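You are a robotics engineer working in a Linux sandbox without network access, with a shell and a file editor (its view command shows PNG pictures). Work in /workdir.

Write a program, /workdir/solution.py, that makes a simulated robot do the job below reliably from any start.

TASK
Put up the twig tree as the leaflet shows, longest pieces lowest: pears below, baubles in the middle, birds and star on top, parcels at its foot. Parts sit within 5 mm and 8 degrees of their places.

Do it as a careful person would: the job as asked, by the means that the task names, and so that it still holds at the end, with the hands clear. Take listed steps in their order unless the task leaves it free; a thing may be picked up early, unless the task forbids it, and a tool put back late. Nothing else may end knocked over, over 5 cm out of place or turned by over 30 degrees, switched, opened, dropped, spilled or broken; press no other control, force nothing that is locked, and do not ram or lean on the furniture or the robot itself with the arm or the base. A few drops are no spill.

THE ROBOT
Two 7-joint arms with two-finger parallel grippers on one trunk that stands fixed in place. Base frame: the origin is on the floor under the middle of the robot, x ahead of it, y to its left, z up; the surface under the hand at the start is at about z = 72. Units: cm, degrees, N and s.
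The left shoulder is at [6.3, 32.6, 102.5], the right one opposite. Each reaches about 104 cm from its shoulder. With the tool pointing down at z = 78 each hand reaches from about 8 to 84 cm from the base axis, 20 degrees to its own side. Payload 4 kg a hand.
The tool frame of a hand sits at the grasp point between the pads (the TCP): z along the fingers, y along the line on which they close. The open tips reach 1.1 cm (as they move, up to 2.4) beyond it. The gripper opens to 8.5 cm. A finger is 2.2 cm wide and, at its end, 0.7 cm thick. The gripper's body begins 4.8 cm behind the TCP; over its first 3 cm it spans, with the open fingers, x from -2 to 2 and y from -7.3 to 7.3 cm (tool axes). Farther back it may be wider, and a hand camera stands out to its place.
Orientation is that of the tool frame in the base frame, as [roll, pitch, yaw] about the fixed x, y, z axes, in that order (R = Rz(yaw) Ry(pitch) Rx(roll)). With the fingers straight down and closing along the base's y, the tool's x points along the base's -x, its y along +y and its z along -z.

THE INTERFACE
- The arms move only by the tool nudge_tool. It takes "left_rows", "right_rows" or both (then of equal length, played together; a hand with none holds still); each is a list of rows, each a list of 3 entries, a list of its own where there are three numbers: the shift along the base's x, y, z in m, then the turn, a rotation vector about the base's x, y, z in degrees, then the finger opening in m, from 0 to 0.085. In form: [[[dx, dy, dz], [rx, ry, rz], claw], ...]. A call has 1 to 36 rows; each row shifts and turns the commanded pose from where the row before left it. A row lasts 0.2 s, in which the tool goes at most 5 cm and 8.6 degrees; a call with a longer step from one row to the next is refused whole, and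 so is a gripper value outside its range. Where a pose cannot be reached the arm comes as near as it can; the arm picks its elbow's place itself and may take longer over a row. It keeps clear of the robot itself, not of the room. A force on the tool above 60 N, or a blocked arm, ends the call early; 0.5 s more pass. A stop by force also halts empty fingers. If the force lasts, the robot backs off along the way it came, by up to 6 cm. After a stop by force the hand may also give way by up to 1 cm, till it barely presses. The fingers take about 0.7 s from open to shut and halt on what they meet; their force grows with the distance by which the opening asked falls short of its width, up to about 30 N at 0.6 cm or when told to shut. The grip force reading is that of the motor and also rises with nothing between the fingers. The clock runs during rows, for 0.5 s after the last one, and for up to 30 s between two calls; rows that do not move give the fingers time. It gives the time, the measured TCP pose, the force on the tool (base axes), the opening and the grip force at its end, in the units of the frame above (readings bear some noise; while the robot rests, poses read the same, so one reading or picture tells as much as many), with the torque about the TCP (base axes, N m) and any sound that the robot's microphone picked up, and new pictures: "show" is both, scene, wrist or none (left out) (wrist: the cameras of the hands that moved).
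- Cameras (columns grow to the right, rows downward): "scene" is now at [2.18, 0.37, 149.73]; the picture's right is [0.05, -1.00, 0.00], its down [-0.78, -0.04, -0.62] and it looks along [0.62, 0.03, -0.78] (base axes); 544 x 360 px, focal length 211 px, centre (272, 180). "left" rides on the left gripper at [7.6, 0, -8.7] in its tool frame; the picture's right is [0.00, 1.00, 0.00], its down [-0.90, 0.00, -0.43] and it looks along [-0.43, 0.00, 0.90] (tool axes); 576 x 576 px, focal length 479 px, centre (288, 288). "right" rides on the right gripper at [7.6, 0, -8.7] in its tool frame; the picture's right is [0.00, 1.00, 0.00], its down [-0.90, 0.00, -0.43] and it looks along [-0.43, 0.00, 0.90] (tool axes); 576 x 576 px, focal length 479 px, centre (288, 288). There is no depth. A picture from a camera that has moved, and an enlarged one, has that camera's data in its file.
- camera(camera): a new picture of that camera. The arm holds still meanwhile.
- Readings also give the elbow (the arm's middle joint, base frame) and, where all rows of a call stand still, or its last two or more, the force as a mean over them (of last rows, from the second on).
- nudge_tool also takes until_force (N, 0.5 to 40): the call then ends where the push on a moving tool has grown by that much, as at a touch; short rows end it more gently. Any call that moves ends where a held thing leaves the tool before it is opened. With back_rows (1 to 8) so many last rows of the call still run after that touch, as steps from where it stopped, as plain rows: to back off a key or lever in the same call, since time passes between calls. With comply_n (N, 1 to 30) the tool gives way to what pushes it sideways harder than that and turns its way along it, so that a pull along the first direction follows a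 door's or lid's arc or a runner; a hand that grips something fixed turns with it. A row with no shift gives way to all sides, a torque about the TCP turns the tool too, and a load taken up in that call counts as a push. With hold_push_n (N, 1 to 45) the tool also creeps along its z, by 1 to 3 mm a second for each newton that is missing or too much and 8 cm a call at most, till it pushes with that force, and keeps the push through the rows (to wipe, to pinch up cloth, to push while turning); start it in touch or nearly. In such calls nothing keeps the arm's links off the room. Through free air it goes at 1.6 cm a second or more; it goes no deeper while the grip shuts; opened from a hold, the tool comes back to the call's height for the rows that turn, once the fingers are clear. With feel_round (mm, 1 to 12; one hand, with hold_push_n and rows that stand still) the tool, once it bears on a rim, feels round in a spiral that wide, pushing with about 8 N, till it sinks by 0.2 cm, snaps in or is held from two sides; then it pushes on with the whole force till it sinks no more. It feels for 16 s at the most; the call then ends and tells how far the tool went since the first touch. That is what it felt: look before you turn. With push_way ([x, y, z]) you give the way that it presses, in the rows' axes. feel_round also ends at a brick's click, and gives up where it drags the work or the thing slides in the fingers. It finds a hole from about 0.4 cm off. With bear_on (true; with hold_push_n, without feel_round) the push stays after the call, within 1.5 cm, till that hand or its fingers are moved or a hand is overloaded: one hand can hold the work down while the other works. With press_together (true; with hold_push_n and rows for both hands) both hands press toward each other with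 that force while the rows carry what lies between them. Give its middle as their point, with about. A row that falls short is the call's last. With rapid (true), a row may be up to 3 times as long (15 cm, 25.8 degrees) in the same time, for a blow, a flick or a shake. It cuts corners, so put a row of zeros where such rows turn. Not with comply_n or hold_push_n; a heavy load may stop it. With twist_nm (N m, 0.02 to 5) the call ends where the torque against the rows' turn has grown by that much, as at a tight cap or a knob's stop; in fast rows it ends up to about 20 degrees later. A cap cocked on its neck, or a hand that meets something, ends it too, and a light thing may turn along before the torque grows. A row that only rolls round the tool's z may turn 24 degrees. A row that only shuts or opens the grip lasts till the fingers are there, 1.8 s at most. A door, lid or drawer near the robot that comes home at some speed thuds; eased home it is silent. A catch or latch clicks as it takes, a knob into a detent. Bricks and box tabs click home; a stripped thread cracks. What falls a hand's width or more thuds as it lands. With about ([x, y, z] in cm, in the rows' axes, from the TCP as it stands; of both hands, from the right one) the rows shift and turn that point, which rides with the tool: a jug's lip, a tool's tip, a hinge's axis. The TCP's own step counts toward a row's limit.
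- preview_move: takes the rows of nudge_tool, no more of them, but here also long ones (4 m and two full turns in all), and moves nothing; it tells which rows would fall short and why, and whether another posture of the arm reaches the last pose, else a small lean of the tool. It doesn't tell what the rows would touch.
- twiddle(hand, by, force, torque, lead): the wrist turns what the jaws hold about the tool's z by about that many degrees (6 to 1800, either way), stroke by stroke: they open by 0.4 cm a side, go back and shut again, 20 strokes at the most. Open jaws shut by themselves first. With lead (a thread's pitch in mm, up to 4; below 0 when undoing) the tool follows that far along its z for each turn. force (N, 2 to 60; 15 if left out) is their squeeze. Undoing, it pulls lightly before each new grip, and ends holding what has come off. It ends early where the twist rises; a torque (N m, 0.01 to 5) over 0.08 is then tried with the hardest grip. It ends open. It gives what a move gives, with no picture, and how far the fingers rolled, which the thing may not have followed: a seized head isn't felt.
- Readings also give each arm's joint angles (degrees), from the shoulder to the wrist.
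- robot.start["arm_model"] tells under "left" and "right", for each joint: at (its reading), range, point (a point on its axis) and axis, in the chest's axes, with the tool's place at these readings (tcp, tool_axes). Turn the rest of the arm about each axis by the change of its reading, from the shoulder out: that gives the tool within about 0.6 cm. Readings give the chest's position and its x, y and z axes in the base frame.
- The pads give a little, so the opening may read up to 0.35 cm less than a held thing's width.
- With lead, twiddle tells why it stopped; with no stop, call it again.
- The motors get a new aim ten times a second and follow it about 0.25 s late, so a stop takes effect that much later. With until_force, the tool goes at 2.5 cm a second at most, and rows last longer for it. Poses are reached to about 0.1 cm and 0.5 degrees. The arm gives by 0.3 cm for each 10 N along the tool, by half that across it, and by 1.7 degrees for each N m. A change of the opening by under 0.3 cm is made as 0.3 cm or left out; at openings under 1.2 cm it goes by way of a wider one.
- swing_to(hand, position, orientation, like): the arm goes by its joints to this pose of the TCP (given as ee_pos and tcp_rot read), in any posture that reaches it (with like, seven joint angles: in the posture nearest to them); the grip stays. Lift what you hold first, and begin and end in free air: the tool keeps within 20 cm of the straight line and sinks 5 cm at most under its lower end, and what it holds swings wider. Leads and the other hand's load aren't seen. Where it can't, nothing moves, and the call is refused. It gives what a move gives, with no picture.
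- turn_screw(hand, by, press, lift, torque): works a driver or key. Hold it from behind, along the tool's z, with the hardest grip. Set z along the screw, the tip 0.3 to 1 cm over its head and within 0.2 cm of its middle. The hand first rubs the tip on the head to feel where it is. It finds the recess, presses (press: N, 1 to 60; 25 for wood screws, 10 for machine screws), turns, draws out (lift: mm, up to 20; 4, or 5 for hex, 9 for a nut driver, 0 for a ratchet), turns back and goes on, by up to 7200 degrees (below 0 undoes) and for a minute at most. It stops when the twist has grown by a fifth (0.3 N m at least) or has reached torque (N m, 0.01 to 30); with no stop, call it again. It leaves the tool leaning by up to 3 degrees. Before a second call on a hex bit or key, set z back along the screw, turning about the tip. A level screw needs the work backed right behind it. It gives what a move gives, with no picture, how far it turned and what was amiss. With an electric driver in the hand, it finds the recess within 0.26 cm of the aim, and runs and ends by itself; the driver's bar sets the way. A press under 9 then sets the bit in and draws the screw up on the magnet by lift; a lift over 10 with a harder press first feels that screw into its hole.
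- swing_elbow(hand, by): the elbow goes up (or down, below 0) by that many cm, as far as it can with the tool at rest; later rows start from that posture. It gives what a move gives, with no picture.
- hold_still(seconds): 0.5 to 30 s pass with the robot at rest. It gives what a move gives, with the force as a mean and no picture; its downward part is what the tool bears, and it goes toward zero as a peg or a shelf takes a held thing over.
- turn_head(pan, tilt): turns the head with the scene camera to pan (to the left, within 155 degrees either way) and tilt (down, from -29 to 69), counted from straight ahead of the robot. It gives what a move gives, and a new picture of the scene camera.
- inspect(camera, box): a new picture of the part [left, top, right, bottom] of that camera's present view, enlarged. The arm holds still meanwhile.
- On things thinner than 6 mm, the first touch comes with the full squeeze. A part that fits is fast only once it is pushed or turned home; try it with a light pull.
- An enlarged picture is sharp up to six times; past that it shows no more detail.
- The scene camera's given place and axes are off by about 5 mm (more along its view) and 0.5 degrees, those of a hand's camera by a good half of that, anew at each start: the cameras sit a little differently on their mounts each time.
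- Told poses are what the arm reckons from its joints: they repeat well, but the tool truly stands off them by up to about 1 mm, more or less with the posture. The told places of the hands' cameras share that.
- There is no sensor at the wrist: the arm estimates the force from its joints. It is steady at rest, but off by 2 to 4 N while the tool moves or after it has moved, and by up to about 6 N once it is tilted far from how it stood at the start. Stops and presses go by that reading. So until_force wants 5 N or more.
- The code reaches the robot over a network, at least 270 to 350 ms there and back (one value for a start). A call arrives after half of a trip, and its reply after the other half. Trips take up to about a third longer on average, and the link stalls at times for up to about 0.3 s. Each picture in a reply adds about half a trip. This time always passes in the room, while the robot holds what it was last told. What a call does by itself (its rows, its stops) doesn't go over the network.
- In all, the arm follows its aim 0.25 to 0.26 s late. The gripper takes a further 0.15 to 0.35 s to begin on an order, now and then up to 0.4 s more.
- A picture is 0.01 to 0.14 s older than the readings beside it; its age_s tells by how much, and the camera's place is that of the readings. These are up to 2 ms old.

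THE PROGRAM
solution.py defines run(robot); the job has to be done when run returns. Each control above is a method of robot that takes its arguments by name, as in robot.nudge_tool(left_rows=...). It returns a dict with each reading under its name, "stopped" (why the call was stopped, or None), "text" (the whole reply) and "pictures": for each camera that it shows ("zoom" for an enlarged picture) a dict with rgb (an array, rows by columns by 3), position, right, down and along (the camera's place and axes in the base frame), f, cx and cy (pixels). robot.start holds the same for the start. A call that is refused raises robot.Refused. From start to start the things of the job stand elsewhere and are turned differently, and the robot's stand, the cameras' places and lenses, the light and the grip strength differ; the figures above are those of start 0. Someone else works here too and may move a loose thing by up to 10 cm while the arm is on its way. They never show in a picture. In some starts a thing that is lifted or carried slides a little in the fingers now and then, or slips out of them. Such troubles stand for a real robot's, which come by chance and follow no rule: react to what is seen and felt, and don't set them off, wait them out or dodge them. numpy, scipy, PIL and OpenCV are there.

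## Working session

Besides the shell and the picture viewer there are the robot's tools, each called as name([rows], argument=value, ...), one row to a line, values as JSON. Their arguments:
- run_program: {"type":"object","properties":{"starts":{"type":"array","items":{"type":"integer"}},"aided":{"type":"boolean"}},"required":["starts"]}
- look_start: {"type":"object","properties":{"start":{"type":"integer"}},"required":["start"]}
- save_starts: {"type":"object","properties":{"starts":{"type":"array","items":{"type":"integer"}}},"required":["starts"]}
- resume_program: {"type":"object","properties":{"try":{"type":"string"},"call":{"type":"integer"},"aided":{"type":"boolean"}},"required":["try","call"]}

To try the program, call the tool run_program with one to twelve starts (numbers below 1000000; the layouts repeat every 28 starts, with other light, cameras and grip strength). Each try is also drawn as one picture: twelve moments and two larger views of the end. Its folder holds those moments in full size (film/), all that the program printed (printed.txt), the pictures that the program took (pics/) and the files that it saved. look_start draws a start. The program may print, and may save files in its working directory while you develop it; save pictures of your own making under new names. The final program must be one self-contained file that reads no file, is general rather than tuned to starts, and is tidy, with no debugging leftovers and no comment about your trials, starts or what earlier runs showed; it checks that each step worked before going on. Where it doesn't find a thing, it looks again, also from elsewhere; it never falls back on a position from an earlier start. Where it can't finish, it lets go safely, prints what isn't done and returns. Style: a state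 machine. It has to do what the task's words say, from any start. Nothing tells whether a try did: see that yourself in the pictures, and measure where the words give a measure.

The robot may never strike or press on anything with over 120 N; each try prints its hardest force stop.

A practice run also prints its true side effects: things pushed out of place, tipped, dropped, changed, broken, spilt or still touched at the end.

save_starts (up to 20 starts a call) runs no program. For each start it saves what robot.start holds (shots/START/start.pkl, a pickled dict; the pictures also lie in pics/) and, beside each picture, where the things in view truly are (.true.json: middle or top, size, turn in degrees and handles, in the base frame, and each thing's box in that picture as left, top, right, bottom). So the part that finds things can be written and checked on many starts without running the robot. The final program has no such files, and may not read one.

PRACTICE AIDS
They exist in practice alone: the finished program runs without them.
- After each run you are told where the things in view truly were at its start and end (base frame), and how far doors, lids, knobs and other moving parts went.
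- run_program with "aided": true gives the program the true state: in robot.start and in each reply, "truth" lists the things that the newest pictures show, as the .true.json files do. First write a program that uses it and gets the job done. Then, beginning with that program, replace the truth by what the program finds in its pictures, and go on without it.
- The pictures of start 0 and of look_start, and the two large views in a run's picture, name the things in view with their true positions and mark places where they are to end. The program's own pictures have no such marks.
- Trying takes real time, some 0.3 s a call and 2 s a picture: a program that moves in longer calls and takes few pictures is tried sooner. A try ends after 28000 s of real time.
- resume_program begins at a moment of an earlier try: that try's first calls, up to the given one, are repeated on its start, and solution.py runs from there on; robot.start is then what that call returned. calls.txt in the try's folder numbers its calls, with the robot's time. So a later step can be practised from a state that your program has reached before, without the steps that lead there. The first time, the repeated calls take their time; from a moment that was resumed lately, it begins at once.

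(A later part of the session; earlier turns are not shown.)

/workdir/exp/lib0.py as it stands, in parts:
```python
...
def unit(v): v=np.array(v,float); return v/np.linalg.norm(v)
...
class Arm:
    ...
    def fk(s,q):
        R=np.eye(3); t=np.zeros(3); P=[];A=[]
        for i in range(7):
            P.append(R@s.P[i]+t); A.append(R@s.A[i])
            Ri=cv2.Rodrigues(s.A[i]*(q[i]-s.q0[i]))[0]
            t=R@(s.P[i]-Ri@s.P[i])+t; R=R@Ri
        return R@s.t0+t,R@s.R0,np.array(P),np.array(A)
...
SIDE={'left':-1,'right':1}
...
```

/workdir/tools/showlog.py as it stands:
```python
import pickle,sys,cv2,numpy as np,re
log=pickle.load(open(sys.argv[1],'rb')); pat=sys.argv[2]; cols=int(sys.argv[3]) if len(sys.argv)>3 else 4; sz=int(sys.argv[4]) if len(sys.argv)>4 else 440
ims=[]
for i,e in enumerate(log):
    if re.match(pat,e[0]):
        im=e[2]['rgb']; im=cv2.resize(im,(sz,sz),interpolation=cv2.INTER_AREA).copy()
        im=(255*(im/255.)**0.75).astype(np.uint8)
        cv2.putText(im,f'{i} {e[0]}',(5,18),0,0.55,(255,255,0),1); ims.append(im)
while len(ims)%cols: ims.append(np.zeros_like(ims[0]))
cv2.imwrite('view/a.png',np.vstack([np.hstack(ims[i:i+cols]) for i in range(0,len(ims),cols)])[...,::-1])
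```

run_program(starts=[0,2,12,24], aided=true)

```text
start 0: the program ran to its end; ended at 84 s after 56 calls; force stops 0; side effects: none; picture: runs/006_start0/film.png
truly, at the start (base frame, cm): tree base middle [64.8, 12.7, 74.6], turned -92.0 degrees; tiny parcel middle [53.6, -21.6, 73.2], turned 170.0 degrees; tiny parcel middle [48.6, -27.9, 73.2], turned -141.0 degrees; tiny parcel middle [48.5, -0.5, 73.2], turned -41.0 degrees; long trunk piece middle [72.3, 2.7, 73.0], turned 25.0 degrees; long branch middle [57.8, 28.0, 73.1], turned -173.0 degrees; tree pear middle [68.6, -17.8, 73.9], turned 125.0 degrees; long branch middle [70.7, 53.4, 73.1], turned 63.0 degrees; tree pear middle [69.5, -23.4, 73.9], turned -37.0 degrees; medium trunk piece middle [58.8, -5.7, 75.9], turned -86.0 degrees; medium branch middle [46.1, 14.8, 72.9], turned -110.0 degrees; tree bauble middle [85.5, -16.5, 73.2], turned -118.0 degrees; medium branch middle [83.6, 37.6, 73.3], turned -156.0 degrees; tree bauble middle [74.8, -17.3, 73.2], turned 82.0 degrees; short trunk piece middle [66.1, -5.1, 75.2], turned -86.0 degrees; short branch middle [67.4, 27.8, 73.1], turned -58.0 degrees
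truly, at the end (base frame, cm): tree base middle [64.8, 12.7, 74.6], turned -92.0 degrees; tiny parcel middle [53.6, -21.6, 73.2], turned 170.0 degrees; tiny parcel middle [48.6, -27.9, 73.2], turned -141.0 degrees; tiny parcel middle [48.5, -0.5, 73.2], turned -41.0 degrees; long trunk piece middle [72.3, 2.7, 73.0], turned 25.0 degrees; long branch middle [57.8, 28.0, 73.1], turned -173.0 degrees; tree pear middle [68.6, -17.8, 73.9], turned 125.0 degrees; long branch middle [70.7, 53.4, 73.1], turned 63.0 degrees; tree pear middle [69.5, -23.4, 73.9], turned -37.0 degrees; medium trunk piece middle [58.8, -5.7, 75.9], turned -86.0 degrees; medium branch middle [46.1, 14.8, 72.9], turned -110.0 degrees; tree bauble middle [85.5, -16.5, 73.2], turned -118.0 degrees; tree bauble middle [74.8, -17.3, 73.2], turned 82.0 degrees; short trunk piece middle [66.1, -5.1, 75.2], turned -86.0 degrees; short branch middle [67.4, 27.8, 73.1], turned -58.0 degrees; tree bird middle [60.5, -17.3, 73.4], turned 26.0 degrees
home left 10.5 5.8 [-78.9, 25.4, -102.0, 105.9, 25.1, 80.8, 151.3] None
home right 14.0 7.8 [-79.2, 25.8, -102.6, 106.0, 25.5, 80.8, 151.0] None
fing left 15.8 8.9 [-48.9, 19.8, -81.8, 128.3, 25.3, 51.9, 131.1] None
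0.085 8.53 0.0
0.05 5.04 0.1
0.025 2.52 0.0
0.012 1.22 0.0
0.0 0.0 21.9
base_0_60 left 31.9 21.8 [-5.2, 45.2, -54.0, 80.0, 44.7, 67.9, 126.1] None
base_45_60 left 34.4 23.7 [-13.9, 57.1, -63.5, 77.2, 51.8, 66.3, 174.6] None
short left [64.8        18.78001689 93.24019665] 5.335148207568187 35.0521793350887 None
base_90_60 left 36.6 26.2 [-17.0, 78.6, -101.6, 74.2, 82.4, 94.5, 175.5] None
short left [66.1410781  14.0410781  88.26132674] 3.658112744632053 79.35985016602284 None
base_135_65 left 38.1 28.2 [-15.6, 83.3, -109.5, 74.8, 89.3, 100.9, 175.4] None
short left [64.8        20.56885611 88.20299607] 5.203402380099904 37.20742061746877 None
base_90_45 left 39.7 29.6 [-15.5, 83.2, -109.5, 74.8, 89.3, 101.0, 175.4] None
base_45_40 left 41.6 31.6 [-35.0, 91.4, -115.7, 109.3, 97.0, 88.9, 152.3] None
base_0_40 left 44.2 33.5 [-11.4, 78.0, -104.8, 114.2, 102.3, 105.2, 80.4] None
base_-15_65 left 46.4 35.5 [-6.2, 79.6, -97.5, 66.1, 87.6, 100.0, 104.5] None
home left 49.9 38.0 [-61.3, 51.1, -120.1, 106.4, 43.6, 101.2, 119.0] None
fing right 51.7 38.8 [-49.1, 19.7, -82.1, 128.6, 25.5, 51.6, 131.0] None
0.085 8.53 0.0
0.05 5.04 0.1
0.025 2.52 0.1
0.012 1.22 0.0
0.0 0.0 22.1
base_0_60 right 68.5 50.5 [32.1, 61.3, -45.5, 37.5, 46.5, 85.7, 121.9] None
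base_45_60 right 71.0 52.5 [22.3, 66.5, -55.1, 42.0, 50.5, 77.9, 169.1] None
short right [64.8         6.61998311 93.24019665] 5.366732449336086 35.41654803118606 None
base_90_60 right 73.3 54.4 [18.5, 74.0, -83.7, 40.8, 75.7, 88.8, 175.1] None
unreach
short right [64.8         4.83114389 88.20299607] 4.971493785267839 37.08812807075226 None
base_90_45 right 74.9 56.0 [17.9, 77.5, -94.7, 41.5, 85.7, 92.7, 175.5] None
base_45_40 right 77.2 57.8 [-3.5, 78.9, -97.8, 92.5, 99.7, 76.3, 133.2] None
base_0_40 right 79.7 60.1 [23.5, 74.3, -89.8, 76.8, 103.9, 98.3, 82.2] None
unreach
home right 83.8 63.0 [-61.7, 51.0, -120.1, 106.4, 43.6, 101.1, 119.6] None

start 2: the program ran to its end; ended at 84 s after 60 calls; force stops 0; side effects: none; picture: runs/006_start2/film.png
truly, at the start (base frame, cm): tree base middle [58.3, -1.0, 74.6], turned -85.0 degrees; tiny parcel middle [48.6, -28.5, 73.2], turned -73.0 degrees; tiny parcel middle [37.8, -27.8, 73.2], turned 55.0 degrees; tiny parcel middle [54.2, -24.2, 73.2], turned -94.0 degrees; long trunk piece middle [66.7, -16.0, 76.6], turned -92.0 degrees; long branch middle [66.7, 15.0, 73.1], turned -74.0 degrees; tree pear middle [66.3, -22.8, 73.9], turned -27.0 degrees; long branch middle [42.4, 5.7, 73.1], turned 130.0 degrees; tree pear middle [63.6, -29.2, 73.9], turned 44.0 degrees; medium trunk piece middle [52.0, -15.5, 75.9], turned -92.0 degrees; medium branch middle [81.2, 33.2, 72.9], turned 9.0 degrees; tree bauble middle [71.4, -26.3, 73.2], turned -82.0 degrees; medium branch middle [58.5, 41.7, 73.3], turned 13.0 degrees; tree bauble middle [84.9, -29.5, 73.2], turned -51.0 degrees; short trunk piece middle [59.3, -15.7, 75.2], turned -92.0 degrees; short branch middle [43.0, -11.7,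 73.1], turned 159.0 degrees
truly, at the end (base frame, cm): tree base middle [58.3, -1.0, 74.6], turned -85.0 degrees; tiny parcel middle [48.6, -28.5, 73.2], turned -73.0 degrees; tiny parcel middle [37.8, -27.8, 73.2], turned 55.0 degrees; tiny parcel middle [54.2, -24.2, 73.2], turned -94.0 degrees; long trunk piece middle [66.7, -16.0, 76.6], turned -92.0 degrees; long branch middle [66.7, 15.0, 73.1], turned -74.0 degrees; tree pear middle [66.3, -22.8, 73.9], turned -27.0 degrees; long branch middle [42.4, 5.7, 73.1], turned 130.0 degrees; tree pear middle [63.6, -29.2, 73.9], turned 44.0 degrees; medium trunk piece middle [52.0, -15.5, 75.9], turned -92.0 degrees; medium branch middle [81.2, 33.2, 72.9], turned 9.0 degrees; tree bauble middle [71.4, -26.3, 73.2], turned -82.0 degrees; medium branch middle [58.5, 41.7, 73.3], turned 13.0 degrees; tree bauble middle [84.9, -29.5, 73.2], turned -51.0 degrees; short trunk piece middle [59.3, -15.7, 75.2], turned -92.0 degrees; short branch middle [43.0, -11.7, 73.1], turned 159.0 degrees
home left 4.2 2.3 [-78.9, 25.6, -102.2, 106.0, 25.4, 80.7, 151.0] None
home right 7.5 3.9 [-79.1, 25.8, -102.7, 106.1, 25.6, 80.8, 150.9] None
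fing left 9.4 5.2 [-48.9, 19.5, -81.9, 128.3, 25.1, 51.8, 131.1] None
0.085 8.53 0.1
0.05 5.05 0.1
0.025 2.51 0.1
0.012 1.24 0.0
0.0 0.0 19.3
base_0_60 left 25.8 18.6 [13.5, 45.9, -51.1, 76.3, 44.2, 70.5, 111.9] None
base_45_60 left 28.5 20.9 [2.3, 55.5, -60.9, 78.0, 51.7, 65.3, 159.2] None
short left [58.3         5.08001689 93.24019665] 3.1885272655441055 20.768700183853625 None
base_90_60 left 31.4 23.0 [-1.4, 82.8, -112.3, 73.5, 89.7, 104.0, 175.7] None
short left [59.6410781   0.3410781  88.26132674] 4.541645150473562 66.04902369442694 None
base_135_65 left 33.0 25.1 [-1.3, 82.7, -112.2, 73.5, 89.7, 104.0, 175.6] None
short left [58.3         6.86885611 88.20299607] 4.414685908222977 25.716411132856507 None
base_90_45 left 34.6 26.7 [-1.7, 82.9, -112.2, 73.9, 89.7, 104.0, 175.5] None
base_45_40 left 36.9 28.7 [-18.5, 83.4, -107.8, 115.1, 99.9, 85.0, 127.0] None
base_0_40 left 39.6 31.2 [10.1, 68.1, -91.5, 105.5, 95.6, 98.2, 65.4] None
base_-15_65 left 41.9 33.0 [8.6, 77.9, -93.8, 64.3, 84.8, 98.4, 91.4] None
home left 45.7 35.8 [-61.4, 51.4, -120.2, 106.3, 43.6, 101.2, 119.1] None
fing right 47.6 36.9 [-49.0, 19.6, -82.0, 128.5, 25.4, 51.7, 131.1] None
0.085 8.53 0.0
0.05 5.05 0.0
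0.025 2.51 0.0
0.012 1.21 0.1
0.0 0.0 19.4
base_0_60 right 64.3 48.7 [10.3, 45.0, -52.5, 79.1, 44.4, 69.4, 112.3] None
base_45_60 right 66.9 50.5 [-0.6, 55.6, -62.9, 80.2, 53.0, 65.6, 158.7] None
short right [58.3        -7.08001689 93.24019665] 3.2459251469133097 21.288106649341348 None
base_90_60 right 69.8 52.6 [-3.0, 84.5, -115.3, 75.7, 91.6, 106.9, 175.3] None
short right [59.6410781  -2.3410781  88.26132674] 4.505284245172091 66.44068331550801 None
base_135_65 right 71.4 54.2 [-3.0, 84.5, -115.3, 75.7, 91.6, 106.9, 175.2] None
short right [58.3        -8.86885611 88.20299607] 4.603537494346184 26.236810755093774 None
base_90_45 right 73.0 55.8 [-3.0, 84.5, -115.3, 75.7, 91.6, 106.9, 175.2] None
base_45_40 right 75.2 57.5 [-18.6, 89.5, -114.7, 116.8, 102.1, 93.6, 129.7] None
base_0_40 right 77.8 59.8 [8.0, 72.2, -97.0, 108.7, 98.0, 104.0, 65.7] None
base_-15_65 right 80.2 61.8 [5.8, 78.8, -96.1, 67.7, 86.1, 99.6, 91.3] None
home right 84.2 64.6 [-61.3, 51.2, -119.9, 106.1, 43.4, 101.2, 119.6] None

start 12: the program ran to its end; ended at 84 s after 60 calls; force stops 0; side effects: none; picture: runs/006_start12/film.png
truly, at the start (base frame, cm): tree base middle [58.4, 5.7, 74.6], turned -92.0 degrees; tiny parcel middle [31.8, -17.1, 73.2], turned 29.0 degrees; tiny parcel middle [42.2, -33.9, 73.2], turned -89.0 degrees; tiny parcel middle [37.4, -8.3, 73.2], turned 124.0 degrees; long trunk piece middle [66.0, -14.7, 76.0], turned 176.0 degrees; long branch middle [58.6, 36.6, 74.4], turned -129.0 degrees; tree pear middle [58.5, -23.5, 73.9], turned -95.0 degrees; long branch middle [49.4, 34.7, 74.4], turned -105.0 degrees; tree pear middle [67.5, -31.0, 73.9], turned 20.0 degrees; medium trunk piece middle [43.4, -1.4, 75.3], turned 12.0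 degrees; medium branch middle [36.7, 4.5, 73.3], turned -132.0 degrees; tree bauble middle [76.8, -20.6, 73.2], turned -91.0 degrees; medium branch middle [74.1, 28.6, 72.9], turned -22.0 degrees; tree bauble middle [69.7, -23.1, 73.2], turned -100.0 degrees; short trunk piece middle [59.5, -10.5, 75.2], turned -90.0 degrees; short branch middle [68.6, 17.6, 73.1], turned -38.0 degrees
truly, at the end (base frame, cm): tree base middle [58.4, 5.7, 74.6], turned -92.0 degrees; tiny parcel middle [31.8, -17.1, 73.2], turned 29.0 degrees; tiny parcel middle [42.2, -33.9, 73.2], turned -89.0 degrees; tiny parcel middle [37.4, -8.3, 73.2], turned 124.0 degrees; long trunk piece middle [66.0, -14.7, 76.0], turned 176.0 degrees; long branch middle [58.6, 36.6, 74.4], turned -129.0 degrees; tree pear middle [58.5, -23.5, 73.9], turned -95.0 degrees; long branch middle [49.4, 34.7, 74.4], turned -105.0 degrees; tree pear middle [67.5, -31.0, 73.9], turned 20.0 degrees; medium trunk piece middle [43.4, -1.4, 75.3], turned 12.0 degrees; medium branch middle [36.7, 4.5, 73.3], turned -132.0 degrees; tree bauble middle [76.8, -20.6, 73.2], turned -91.0 degrees; medium branch middle [74.1, 28.6, 72.9], turned -22.0 degrees; tree bauble middle [69.7, -23.1, 73.2], turned -100.0 degrees; short trunk piece middle [59.5, -10.5, 75.2], turned -90.0 degrees; short branch middle [68.6, 17.6, 73.1], turned -38.0 degrees
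home left 4.1 2.1 [-79.0, 25.8, -102.4, 106.0, 25.3, 80.8, 150.9] None
home right 7.6 4.1 [-79.0, 26.0, -102.5, 106.0, 25.5, 80.9, 151.0] None
fing left 9.4 5.2 [-49.4, 20.1, -82.4, 128.2, 25.5, 52.0, 130.9] None
0.085 8.52 0.1
0.05 5.04 0.2
0.025 2.52 0.0
0.012 1.23 0.1
0.0 0.0 28.1
base_0_60 left 25.5 16.6 [3.3, 42.2, -53.8, 85.2, 43.9, 66.5, 114.8] None
base_45_60 left 28.1 18.9 [-7.7, 53.3, -63.4, 85.8, 52.4, 62.5, 161.6] None
short left [58.4        11.78001689 93.24019665] 3.3664318722456117 22.433624065409287 None
base_90_60 left 30.9 21.4 [-10.4, 82.5, -111.9, 80.6, 86.8, 103.5, 175.4] None
short left [59.7410781   7.0410781  88.26132674] 4.443480260710046 67.68120987737505 None
base_135_65 left 32.5 22.9 [-7.6, 88.2, -121.3, 80.8, 94.5, 111.7, 175.2] None
short left [58.4        13.56885611 88.20299607] 4.465262961174845 27.017102259945545 None
base_90_45 left 34.2 24.3 [-7.6, 88.2, -121.2, 80.8, 94.5, 111.7, 175.2] None
base_45_40 left 36.4 25.9 [-26.1, 89.4, -115.4, 119.0, 98.9, 91.8, 134.2] None
base_0_40 left 39.2 28.3 [1.4, 72.7, -100.0, 115.0, 96.9, 104.7, 65.8] None
base_-15_65 left 41.4 30.0 [-0.9, 77.2, -94.4, 73.9, 83.0, 97.5, 91.3] None
home left 45.0 32.7 [-61.2, 51.2, -119.8, 106.2, 43.5, 101.2, 119.6] None
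fing right 46.9 33.6 [-48.3, 19.5, -81.5, 128.2, 25.2, 51.8, 131.1] None
0.085 8.52 0.0
0.05 5.04 0.0
0.025 2.52 0.0
0.012 1.2 0.0
0.0 0.0 28.5
base_0_60 right 63.3 45.5 [20.8, 49.4, -49.0, 68.1, 44.9, 74.3, 111.0] None
base_45_60 right 65.9 47.5 [9.1, 57.7, -60.0, 71.6, 52.6, 67.9, 157.3] None
short right [58.4        -0.38001689 93.24019665] 3.2780858446535044 21.216755340567897 None
base_90_60 right 68.5 49.7 [3.6, 78.7, -104.3, 67.6, 85.5, 98.1, 175.6] None
short right [59.7410781   4.3589219  88.26132674] 4.449337946012494 66.36537295308185 None
base_135_65 right 70.2 51.3 [5.6, 83.8, -114.2, 67.6, 94.4, 105.5, 175.3] None
short right [58.4        -2.16885611 88.20299607] 4.291525507731152 25.78739932087247 None
base_90_45 right 71.8 52.8 [5.0, 84.0, -114.3, 68.2, 94.3, 105.2, 175.3] None
base_45_40 right 74.0 54.5 [-6.4, 93.2, -118.0, 111.1, 108.6, 100.6, 127.8] None
base_0_40 right 76.6 56.5 [17.3, 75.6, -97.2, 97.9, 102.4, 107.4, 68.7] None
base_-15_65 right 79.0 58.4 [16.0, 78.9, -94.5, 55.4, 87.7, 99.9, 93.3] None
home right 83.7 61.3 [-60.0, 51.9, -120.4, 106.2, 44.1, 102.1, 118.2] None

start 24: the program ran to its end; ended at 84 s after 60 calls; force stops 0; side effects: none; picture: runs/006_start24/film.png
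truly, at the start (base frame, cm): tree base middle [51.8, -0.2, 74.6], turned 175.0 degrees; tiny parcel middle [48.4, -38.2, 73.2], turned 38.0 degrees; tiny parcel middle [37.5, -29.0, 73.2], turned -115.0 degrees; tiny parcel middle [43.3, -24.4, 73.2], turned 118.0 degrees; long trunk piece middle [66.9, -15.5, 76.6], turned -90.0 degrees; long branch middle [67.9, 1.3, 73.1], turned 153.0 degrees; tree pear middle [67.3, -22.9, 73.9], turned -47.0 degrees; long branch middle [33.5, 11.8, 73.1], turned -25.0 degrees; tree pear middle [65.0, -42.5, 73.9], turned 83.0 degrees; medium trunk piece middle [52.2, -15.5, 75.9], turned -90.0 degrees; medium branch middle [44.4, 23.3, 73.3], turned 40.0 degrees; tree bauble middle [63.3, -30.3, 73.2], turned -72.0 degrees; medium branch middle [76.5, 30.6, 72.9], turned 129.0 degrees; tree bauble middle [75.2, -39.2, 73.2], turned 23.0 degrees; short trunk piece middle [72.9, -7.7, 74.6], turned 143.0 degrees; short branch middle [53.2, 34.5, 73.1], turned -103.0 degrees
truly, at the end (base frame, cm): tree base middle [51.8, -0.2, 74.6], turned 175.0 degrees; tiny parcel middle [48.4, -38.2, 73.2], turned 38.0 degrees; tiny parcel middle [37.5, -29.0, 73.2], turned -115.0 degrees; tiny parcel middle [43.3, -24.4, 73.2], turned 118.0 degrees; long trunk piece middle [66.9, -15.5, 76.6], turned -90.0 degrees; long branch middle [67.9, 1.3, 73.1], turned 153.0 degrees; tree pear middle [67.3, -22.9, 73.9], turned -47.0 degrees; long branch middle [33.5, 11.8, 73.1], turned -25.0 degrees; tree pear middle [65.0, -42.5, 73.9], turned 83.0 degrees; medium trunk piece middle [52.2, -15.5, 75.9], turned -90.0 degrees; medium branch middle [44.4, 23.3, 73.3], turned 40.0 degrees; tree bauble middle [63.3, -30.3, 73.2], turned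 -72.0 degrees; medium branch middle [76.5, 30.6, 72.9], turned 129.0 degrees; tree bauble middle [75.2, -39.2, 73.2], turned 23.0 degrees; short trunk piece middle [72.9, -7.7, 74.6], turned 143.0 degrees; short branch middle [53.2, 34.5, 73.1], turned -103.0 degrees
home left 4.3 3.0 [-79.1, 25.7, -102.2, 105.9, 25.2, 80.8, 151.4] None
home right 6.7 4.3 [-79.4, 25.6, -102.4, 106.0, 25.2, 80.6, 151.4] None
fing left 8.6 5.4 [-49.1, 20.0, -82.0, 128.2, 25.5, 51.9, 131.2] None
0.085 8.51 0.1
0.05 5.05 0.0
0.025 2.51 0.1
0.012 1.25 0.0
0.0 0.0 31.4
base_0_60 left 25.1 18.4 [12.9, 40.1, -53.2, 88.5, 43.6, 66.1, 103.6] None
base_45_60 left 27.7 20.6 [0.2, 50.4, -62.9, 91.6, 52.9, 60.3, 149.0] None
short left [51.8         5.88001689 93.24019665] 1.4919048355145714 10.617275517024792 None
base_90_60 left 30.6 22.6 [-3.1, 85.7, -120.2, 85.7, 88.5, 110.9, 175.4] None
short left [53.1410781   1.1410781  88.26132674] 5.762982989291415 55.83008772320502 None
base_135_65 left 32.1 24.1 [-3.0, 85.6, -120.0, 85.7, 88.6, 110.9, 175.3] None
short left [51.8         7.66885611 88.20299607] 4.626432773224053 17.96925910534494 None
base_90_45 left 33.7 25.7 [-2.2, 87.6, -123.1, 86.2, 90.8, 113.2, 175.1] None
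base_45_40 left 36.2 27.5 [-15.4, 85.3, -113.5, 125.9, 99.4, 93.9, 116.0] None
base_0_40 left 38.8 29.7 [14.1, 65.5, -92.2, 113.4, 90.5, 100.1, 54.1] None
base_-15_65 left 40.9 31.6 [5.6, 74.7, -91.6, 78.8, 79.2, 95.1, 80.2] None
home left 44.7 34.6 [-61.0, 51.3, -119.8, 106.0, 43.5, 101.4, 119.5] None
fing right 46.5 35.5 [-48.7, 19.7, -81.6, 128.3, 25.3, 51.8, 131.2] None
0.085 8.51 0.0
0.05 5.05 0.0
0.025 2.51 0.0
0.012 1.22 0.0
0.0 0.0 32.5
base_0_60 right 63.4 47.6 [12.3, 39.9, -53.4, 89.0, 43.3, 66.0, 104.1] None
base_45_60 right 66.0 49.7 [-0.1, 50.3, -63.0, 91.9, 52.8, 60.5, 149.4] None
short right [51.8        -6.28001689 93.24019665] 1.547088144522925 10.269214248768561 None
base_90_60 right 68.9 51.8 [-1.9, 88.0, -124.0, 85.8, 91.0, 114.7, 175.6] None
short right [53.1410781  -1.5410781  88.26132674] 5.74979374138776 55.59047043998159 None
base_135_65 right 70.5 53.5 [-0.9, 89.1, -126.0, 86.1, 92.7, 116.8, 175.2] None
short right [51.8        -8.06885611 88.20299607] 4.739724300584382 18.40718938666835 None
base_90_45 right 72.1 54.9 [-0.9, 89.1, -125.9, 86.1, 92.7, 116.8, 175.2] None
base_45_40 right 74.5 56.7 [-13.9, 88.8, -117.3, 126.2, 100.4, 99.5, 116.6] None
base_0_40 right 77.3 58.9 [14.2, 67.8, -94.7, 113.5, 91.2, 103.6, 54.2] None
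base_-15_65 right 79.4 60.8 [5.3, 76.4, -94.4, 79.4, 81.4, 97.4, 79.7] None
home right 83.8 64.1 [-60.9, 50.7, -119.2, 105.9, 43.5, 101.0, 119.8] None
```

```bash
cd /workdir; ls -d runs/*; cat runs/006*/printed.txt
```

```text
runs/003_start1
runs/004_start0
runs/005_start0
runs/006_start0
runs/006_start12
runs/006_start2
runs/006_start24
home left 10.5 5.8 [-78.9, 25.4, -102.0, 105.9, 25.1, 80.8, 151.3] None
home right 14.0 7.8 [-79.2, 25.8, -102.6, 106.0, 25.5, 80.8, 151.0] None
fing left 15.8 8.9 [-48.9, 19.8, -81.8, 128.3, 25.3, 51.9, 131.1] None
0.085 8.53 0.0
0.05 5.04 0.1
0.025 2.52 0.0
0.012 1.22 0.0
0.0 0.0 21.9
base_0_60 left 31.9 21.8 [-5.2, 45.2, -54.0, 80.0, 44.7, 67.9, 126.1] None
base_45_60 left 34.4 23.7 [-13.9, 57.1, -63.5, 77.2, 51.8, 66.3, 174.6] None
short left [64.8        18.78001689 93.24019665] 5.335148207568187 35.0521793350887 None
base_90_60 left 36.6 26.2 [-17.0, 78.6, -101.6, 74.2, 82.4, 94.5, 175.5] None
short left [66.1410781  14.0410781  88.26132674] 3.658112744632053 79.35985016602284 None
base_135_65 left 38.1 28.2 [-15.6, 83.3, -109.5, 74.8, 89.3, 100.9, 175.4] None
short left [64.8        20.56885611 88.20299607] 5.203402380099904 37.20742061746877 None
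base_90_45 left 39.7 29.6 [-15.5, 83.2, -109.5, 74.8, 89.3, 101.0, 175.4] None
base_45_40 left 41.6 31.6 [-35.0, 91.4, -115.7, 109.3, 97.0, 88.9, 152.3] None
base_0_40 left 44.2 33.5 [-11.4, 78.0, -104.8, 114.2, 102.3, 105.2, 80.4] None
base_-15_65 left 46.4 35.5 [-6.2, 79.6, -97.5, 66.1, 87.6, 100.0, 104.5] None
home left 49.9 38.0 [-61.3, 51.1, -120.1, 106.4, 43.6, 101.2, 119.0] None
fing right 51.7 38.8 [-49.1, 19.7, -82.1, 128.6, 25.5, 51.6, 131.0] None
0.085 8.53 0.0
0.05 5.04 0.1
0.025 2.52 0.1
0.012 1.22 0.0
0.0 0.0 22.1
base_0_60 right 68.5 50.5 [32.1, 61.3, -45.5, 37.5, 46.5, 85.7, 121.9] None
base_45_60 right 71.0 52.5 [22.3, 66.5, -55.1, 42.0, 50.5, 77.9, 169.1] None
short right [64.8         6.61998311 93.24019665] 5.366732449336086 35.41654803118606 None
base_90_60 right 73.3 54.4 [18.5, 74.0, -83.7, 40.8, 75.7, 88.8, 175.1] None
unreach
short right [64.8         4.83114389 88.20299607] 4.971493785267839 37.08812807075226 None
base_90_45 right 74.9 56.0 [17.9, 77.5, -94.7, 41.5, 85.7, 92.7, 175.5] None
base_45_40 right 77.2 57.8 [-3.5, 78.9, -97.8, 92.5, 99.7, 76.3, 133.2] None
base_0_40 right 79.7 60.1 [23.5, 74.3, -89.8, 76.8, 103.9, 98.3, 82.2] None
unreach
home right 83.8 63.0 [-61.7, 51.0, -120.1, 106.4, 43.6, 101.1, 119.6] None
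home left 4.1 2.1 [-79.0, 25.8, -102.4, 106.0, 25.3, 80.8, 150.9] None
home right 7.6 4.1 [-79.0, 26.0, -102.5, 106.0, 25.5, 80.9, 151.0] None
fing left 9.4 5.2 [-49.4, 20.1, -82.4, 128.2, 25.5, 52.0, 130.9] None
0.085 8.52 0.1
0.05 5.04 0.2
0.025 2.52 0.0
0.012 1.23 0.1
0.0 0.0 28.1
base_0_60 left 25.5 16.6 [3.3, 42.2, -53.8, 85.2, 43.9, 66.5, 114.8] None
base_45_60 left 28.1 18.9 [-7.7, 53.3, -63.4, 85.8, 52.4, 62.5, 161.6] None
short left [58.4        11.78001689 93.24019665] 3.3664318722456117 22.433624065409287 None
base_90_60 left 30.9 21.4 [-10.4, 82.5, -111.9, 80.6, 86.8, 103.5, 175.4] None
short left [59.7410781   7.0410781  88.26132674] 4.443480260710046 67.68120987737505 None
base_135_65 left 32.5 22.9 [-7.6, 88.2, -121.3, 80.8, 94.5, 111.7, 175.2] None
short left [58.4        13.56885611 88.20299607] 4.465262961174845 27.017102259945545 None
base_90_45 left 34.2 24.3 [-7.6, 88.2, -121.2, 80.8, 94.5, 111.7, 175.2] None
base_45_40 left 36.4 25.9 [-26.1, 89.4, -115.4, 119.0, 98.9, 91.8, 134.2] None
base_0_40 left 39.2 28.3 [1.4, 72.7, -100.0, 115.0, 96.9, 104.7, 65.8] None
base_-15_65 left 41.4 30.0 [-0.9, 77.2, -94.4, 73.9, 83.0, 97.5, 91.3] None
home left 45.0 32.7 [-61.2, 51.2, -119.8, 106.2, 43.5, 101.2, 119.6] None
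fing right 46.9 33.6 [-48.3, 19.5, -81.5, 128.2, 25.2, 51.8, 131.1] None
0.085 8.52 0.0
0.05 5.04 0.0
0.025 2.52 0.0
0.012 1.2 0.0
0.0 0.0 28.5
base_0_60 right 63.3 45.5 [20.8, 49.4, -49.0, 68.1, 44.9, 74.3, 111.0] None
base_45_60 right 65.9 47.5 [9.1, 57.7, -60.0, 71.6, 52.6, 67.9, 157.3] None
short right [58.4        -0.38001689 93.24019665] 3.2780858446535044 21.216755340567897 None
base_90_60 right 68.5 49.7 [3.6, 78.7, -104.3, 67.6, 85.5, 98.1, 175.6] None
short right [59.7410781   4.3589219  88.26132674] 4.449337946012494 66.36537295308185 None
base_135_65 right 70.2 51.3 [5.6, 83.8, -114.2, 67.6, 94.4, 105.5, 175.3] None
short right [58.4        -2.16885611 88.20299607] 4.291525507731152 25.78739932087247 None
base_90_45 right 71.8 52.8 [5.0, 84.0, -114.3, 68.2, 94.3, 105.2, 175.3] None
base_45_40 right 74.0 54.5 [-6.4, 93.2, -118.0, 111.1, 108.6, 100.6, 127.8] None
base_0_40 right 76.6 56.5 [17.3, 75.6, -97.2, 97.9, 102.4, 107.4, 68.7] None
base_-15_65 right 79.0 58.4 [16.0, 78.9, -94.5, 55.4, 87.7, 99.9, 93.3] None
home right 83.7 61.3 [-60.0, 51.9, -120.4, 106.2, 44.1, 102.1, 118.2] None
home left 4.2 2.3 [-78.9, 25.6, -102.2, 106.0, 25.4, 80.7, 151.0] None
home right 7.5 3.9 [-79.1, 25.8, -102.7, 106.1, 25.6, 80.8, 150.9] None
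fing left 9.4 5.2 [-48.9, 19.5, -81.9, 128.3, 25.1, 51.8, 131.1] None
0.085 8.53 0.1
0.05 5.05 0.1
0.025 2.51 0.1
0.012 1.24 0.0
0.0 0.0 19.3
base_0_60 left 25.8 18.6 [13.5, 45.9, -51.1, 76.3, 44.2, 70.5, 111.9] None
base_45_60 left 28.5 20.9 [2.3, 55.5, -60.9, 78.0, 51.7, 65.3, 159.2] None
short left [58.3         5.08001689 93.24019665] 3.1885272655441055 20.768700183853625 None
base_90_60 left 31.4 23.0 [-1.4, 82.8, -112.3, 73.5, 89.7, 104.0, 175.7] None
short left [59.6410781   0.3410781  88.26132674] 4.541645150473562 66.04902369442694 None
base_135_65 left 33.0 25.1 [-1.3, 82.7, -112.2, 73.5, 89.7, 104.0, 175.6] None
short left [58.3         6.86885611 88.20299607] 4.414685908222977 25.716411132856507 None
base_90_45 left 34.6 26.7 [-1.7, 82.9, -112.2, 73.9, 89.7, 104.0, 175.5] None
base_45_40 left 36.9 28.7 [-18.5, 83.4, -107.8, 115.1, 99.9, 85.0, 127.0] None
base_0_40 left 39.6 31.2 [10.1, 68.1, -91.5, 105.5, 95.6, 98.2, 65.4] None
base_-15_65 left 41.9 33.0 [8.6, 77.9, -93.8, 64.3, 84.8, 98.4, 91.4] None
home left 45.7 35.8 [-61.4, 51.4, -120.2, 106.3, 43.6, 101.2, 119.1] None
fing right 47.6 36.9 [-49.0, 19.6, -82.0, 128.5, 25.4, 51.7, 131.1] None
0.085 8.53 0.0
0.05 5.05 0.0
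0.025 2.51 0.0
0.012 1.21 0.1
0.0 0.0 19.4
base_0_60 right 64.3 48.7 [10.3, 45.0, -52.5, 79.1, 44.4, 69.4, 112.3] None
base_45_60 right 66.9 50.5 [-0.6, 55.6, -62.9, 80.2, 53.0, 65.6, 158.7] None
short right [58.3        -7.08001689 93.24019665] 3.2459251469133097 21.288106649341348 None
base_90_60 right 69.8 52.6 [-3.0, 84.5, -115.3, 75.7, 91.6, 106.9, 175.3] None
short right [59.6410781  -2.3410781  88.26132674] 4.505284245172091 66.44068331550801 None
base_135_65 right 71.4 54.2 [-3.0, 84.5, -115.3, 75.7, 91.6, 106.9, 175.2] None
short right [58.3        -8.86885611 88.20299607] 4.603537494346184 26.236810755093774 None
base_90_45 right 73.0 55.8 [-3.0, 84.5, -115.3, 75.7, 91.6, 106.9, 175.2] None
base_45_40 right 75.2 57.5 [-18.6, 89.5, -114.7, 116.8, 102.1, 93.6, 129.7] None
base_0_40 right 77.8 59.8 [8.0, 72.2, -97.0, 108.7, 98.0, 104.0, 65.7] None
base_-15_65 right 80.2 61.8 [5.8, 78.8, -96.1, 67.7, 86.1, 99.6, 91.3] None
home right 84.2 64.6 [-61.3, 51.2, -119.9, 106.1, 43.4, 101.2, 119.6] None
home left 4.3 3.0 [-79.1, 25.7, -102.2, 105.9, 25.2, 80.8, 151.4] None
home right 6.7 4.3 [-79.4, 25.6, -102.4, 106.0, 25.2, 80.6, 151.4] None
fing left 8.6 5.4 [-49.1, 20.0, -82.0, 128.2, 25.5, 51.9, 131.2] None
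0.085 8.51 0.1
0.05 5.05 0.0
0.025 2.51 0.1
0.012 1.25 0.0
0.0 0.0 31.4
base_0_60 left 25.1 18.4 [12.9, 40.1, -53.2, 88.5, 43.6, 66.1, 103.6] None
base_45_60 left 27.7 20.6 [0.2, 50.4, -62.9, 91.6, 52.9, 60.3, 149.0] None
short left [51.8         5.88001689 93.24019665] 1.4919048355145714 10.617275517024792 None
base_90_60 left 30.6 22.6 [-3.1, 85.7, -120.2, 85.7, 88.5, 110.9, 175.4] None
short left [53.1410781   1.1410781  88.26132674] 5.762982989291415 55.83008772320502 None
base_135_65 left 32.1 24.1 [-3.0, 85.6, -120.0, 85.7, 88.6, 110.9, 175.3] None
short left [51.8         7.66885611 88.20299607] 4.626432773224053 17.96925910534494 None
base_90_45 left 33.7 25.7 [-2.2, 87.6, -123.1, 86.2, 90.8, 113.2, 175.1] None
base_45_40 left 36.2 27.5 [-15.4, 85.3, -113.5, 125.9, 99.4, 93.9, 116.0] None
base_0_40 left 38.8 29.7 [14.1, 65.5, -92.2, 113.4, 90.5, 100.1, 54.1] None
base_-15_65 left 40.9 31.6 [5.6, 74.7, -91.6, 78.8, 79.2, 95.1, 80.2] None
home left 44.7 34.6 [-61.0, 51.3, -119.8, 106.0, 43.5, 101.4, 119.5] None
fing right 46.5 35.5 [-48.7, 19.7, -81.6, 128.3, 25.3, 51.8, 131.2] None
0.085 8.51 0.0
0.05 5.05 0.0
0.025 2.51 0.0
0.012 1.22 0.0
0.0 0.0 32.5
base_0_60 right 63.4 47.6 [12.3, 39.9, -53.4, 89.0, 43.3, 66.0, 104.1] None
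base_45_60 right 66.0 49.7 [-0.1, 50.3, -63.0, 91.9, 52.8, 60.5, 149.4] None
short right [51.8        -6.28001689 93.24019665] 1.547088144522925 10.269214248768561 None
base_90_60 right 68.9 51.8 [-1.9, 88.0, -124.0, 85.8, 91.0, 114.7, 175.6] None
short right [53.1410781  -1.5410781  88.26132674] 5.74979374138776 55.59047043998159 None
base_135_65 right 70.5 53.5 [-0.9, 89.1, -126.0, 86.1, 92.7, 116.8, 175.2] None
short right [51.8        -8.06885611 88.20299607] 4.739724300584382 18.40718938666835 None
base_90_45 right 72.1 54.9 [-0.9, 89.1, -125.9, 86.1, 92.7, 116.8, 175.2] None
base_45_40 right 74.5 56.7 [-13.9, 88.8, -117.3, 126.2, 100.4, 99.5, 116.6] None
base_0_40 right 77.3 58.9 [14.2, 67.8, -94.7, 113.5, 91.2, 103.6, 54.2] None
base_-15_65 right 79.4 60.8 [5.3, 76.4, -94.4, 79.4, 81.4, 97.4, 79.7] None
home right 83.8 64.1 [-60.9, 50.7, -119.2, 105.9, 43.5, 101.0, 119.8] None
```

```bash
cd /workdir; cat > tools/dls.py <<'E'
exec(open('/workdir/exp/lib0.py').read())
np.set_printoptions(precision=1,suppress=True,linewidth=150)
d=pickle.load(open(f'shots/24/start.pkl','rb')); Q=pickle.load(open('runs/006_start24/Q.pkl','rb'))
def psi_of(h,q,a):
    p,R,P,A=a.fk(np.radians(q)); S=np.array([6,-33*SIDE[h],102.5]); u=unit(P[5]-S); up=unit(np.array([0,0,1])-u[2]*u); out=np.cross(u,up)*SIDE[h]; E=P[3]-S
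    return round(np.degrees(np.arctan2(E@out,E@up)),1)
h='right'; a=Arm(d['arm_model'][h],np.array(d['chest position'])); Q=[e for e in Q if e[1]==h]
for e0,e1 in zip(Q,Q[1:]):
    q=np.radians(e0[4]); p0,R0,_,_=a.fk(q); p1,R1=e1[2]; w=Rot.from_matrix(R1@R0.T).as_rotvec()
    for t in np.linspace(0,1,60):
        for it in range(2):
            p,R,P,A=a.fk(q); J=np.vstack([np.cross(A,p-P).T,A.T])
            err=np.r_[p0+t*(p1-p0)-p,Rot.from_matrix(Rot.from_rotvec(w*t).as_matrix()@R0@R.T).as_rotvec()]
            q=q+np.linalg.pinv(J)@err
    print(e1[0],np.degrees(q),np.array(e1[4]),'psi from',psi_of(h,e0[4],a),'sim',psi_of(h,np.degrees(q),a),'real',psi_of(h,e1[4],a),'err',(e1[2][0]-e1[3][0]).round(2).tolist())
E
python3 tools/dls.py; python3 tools/showlog.py runs/006_start2/log.pkl 'fing' 5 340
```

```text
fing [-48.8  19.6 -81.7 128.3  25.1  51.7 131.4] [-48.7  19.7 -81.6 128.3  25.3  51.8 131.2] psi from 37.6 sim 24.4 real 24.6 err [-0.05, 0.0, 0.02]
base_0_60 [ 12.3  39.9 -53.3  89.   43.2  66.  104.1] [ 12.3  39.9 -53.4  89.   43.3  66.  104.1] psi from 24.6 sim 34.9 real 35.0 err [-0.07, 0.03, 0.02]
base_45_60 [ -0.3  50.5 -63.4  91.8  53.1  60.8 149.3] [ -0.1  50.3 -63.   91.9  52.8  60.5 149.4] psi from 35.0 sim 47.2 real 46.7 err [-0.04, 0.06, -0.0]
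base_90_60 [ -9.4  55.1 -75.8  85.5  51.6  71.9 191.4] [  -1.9   88.  -124.    85.8   91.   114.7  175.6] psi from 46.7 sim 59.0 real 118.3 err [0.0, 0.0, 0.0]
base_135_65 [  -1.8   87.9 -123.9   86.1   91.1  114.8  175.2] [  -0.9   89.1 -126.    86.1   92.7  116.8  175.2] psi from 118.3 sim 118.1 real 120.7 err [0.0, 0.0, 0.0]
base_90_45 [  -0.9   89.1 -126.    86.1   92.7  116.8  175.2] [  -0.9   89.1 -125.9   86.1   92.7  116.8  175.2] psi from 120.7 sim 120.7 real 120.6 err [0.0, 0.0, 0.0]
base_45_40 [  -7.9   97.  -127.1  126.4  103.5  113.   118.8] [ -13.9   88.8 -117.3  126.2  100.4   99.5  116.6] psi from 120.6 sim 123.8 real 109.9 err [0.03, -0.08, 0.03]
base_0_40 [  16.3   77.4 -104.1  113.5   96.3  116.7   54.6] [ 14.2  67.8 -94.7 113.5  91.2 103.6  54.2] psi from 109.9 sim 91.9 real 78.0 err [-0.03, -0.02, 0.0]
base_-15_65 [  5.6  78.6 -97.8  79.4  84.2 100.4  79.2] [  5.3  76.4 -94.4  79.4  81.4  97.4  79.7] psi from 78.0 sim 90.8 real 86.7 err [0.05, -0.0, -0.11]
home [ -45.8   66.3 -134.1  106.1   49.5  120.2   98.7] [ -60.9   50.7 -119.2  105.9   43.5  101.   119.8] psi from 86.7 sim 108.9 real 78.6 err [0.18, 0.05, 0.0]
```

View /workdir/view/a.png

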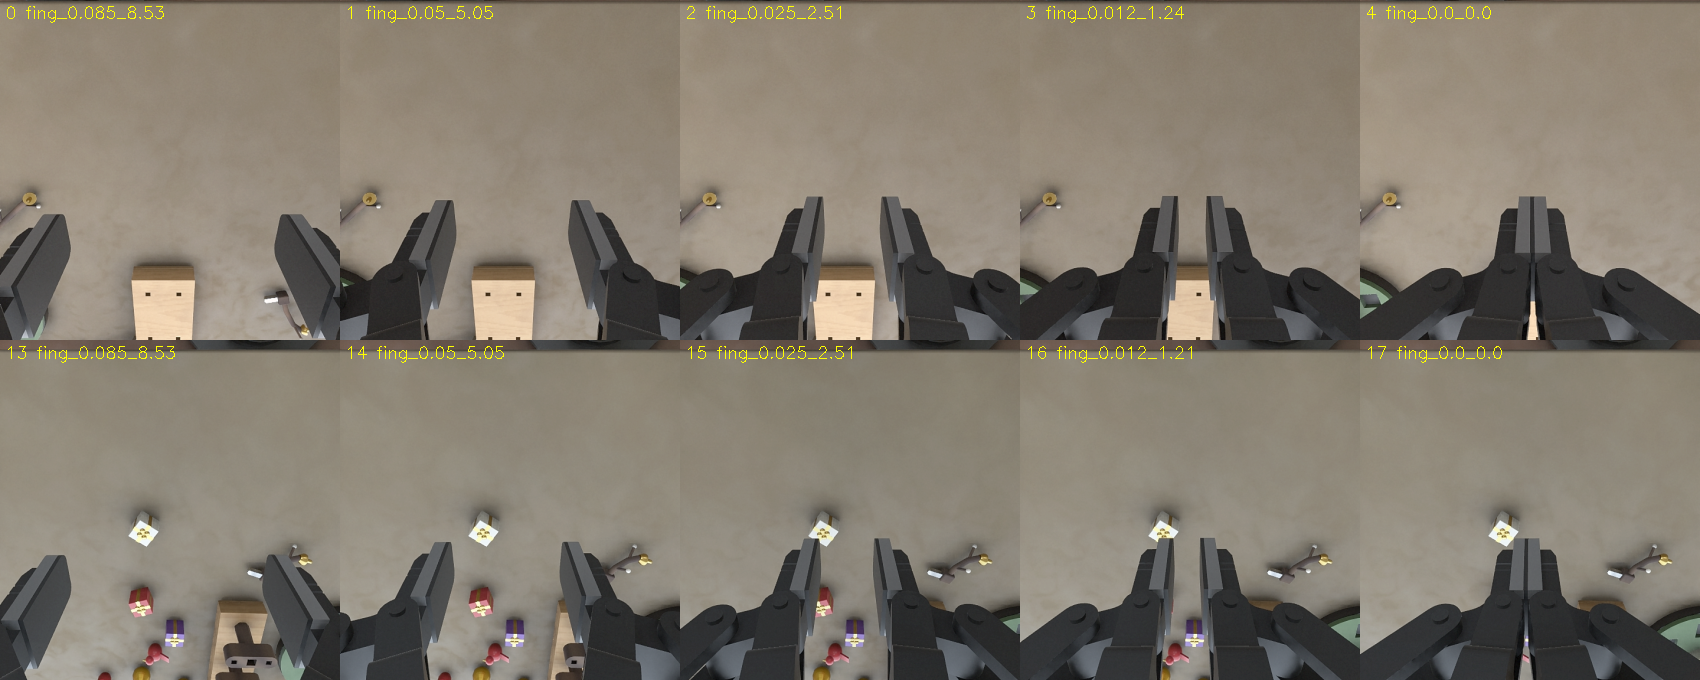

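```bash
cd /workdir; python3 - <<'E'
import pickle,json,cv2,numpy as np
ims=[]
for s in range(28):
    d=pickle.load(open(f'shots/{s}/start.pkl','rb')); im=d['pictures']['left']['rgb']
    T=[t for t in json.load(open(f'shots/{s}/pics/000_left.true.json'))['things'] if 'branch' in t['name'] and 'box' in t]
    T=[t for t in T if t['box'][0]>10 and t['box'][2]<566 and t['box'][1]>10 and t['box'][3]<400]
    if not T: continue
    b=T[0]['box']; u,v=np.clip([(b[0]+b[2])//2,(b[1]+b[3])//2],70,506)
    c=cv2.resize(im[v-70:v+70,u-70:u+70],None,fx=2,fy=2,interpolation=cv2.INTER_NEAREST); cv2.putText(c,str(s),(3,14),0,0.5,(255,255,0),1); ims.append(c)
ims=ims[:18]
cv2.imwrite('view/a.png',np.vstack([np.hstack(ims[i:i+6]) for i in range(0,18,6)])[...,::-1])
E
```

```text
(no output)
```

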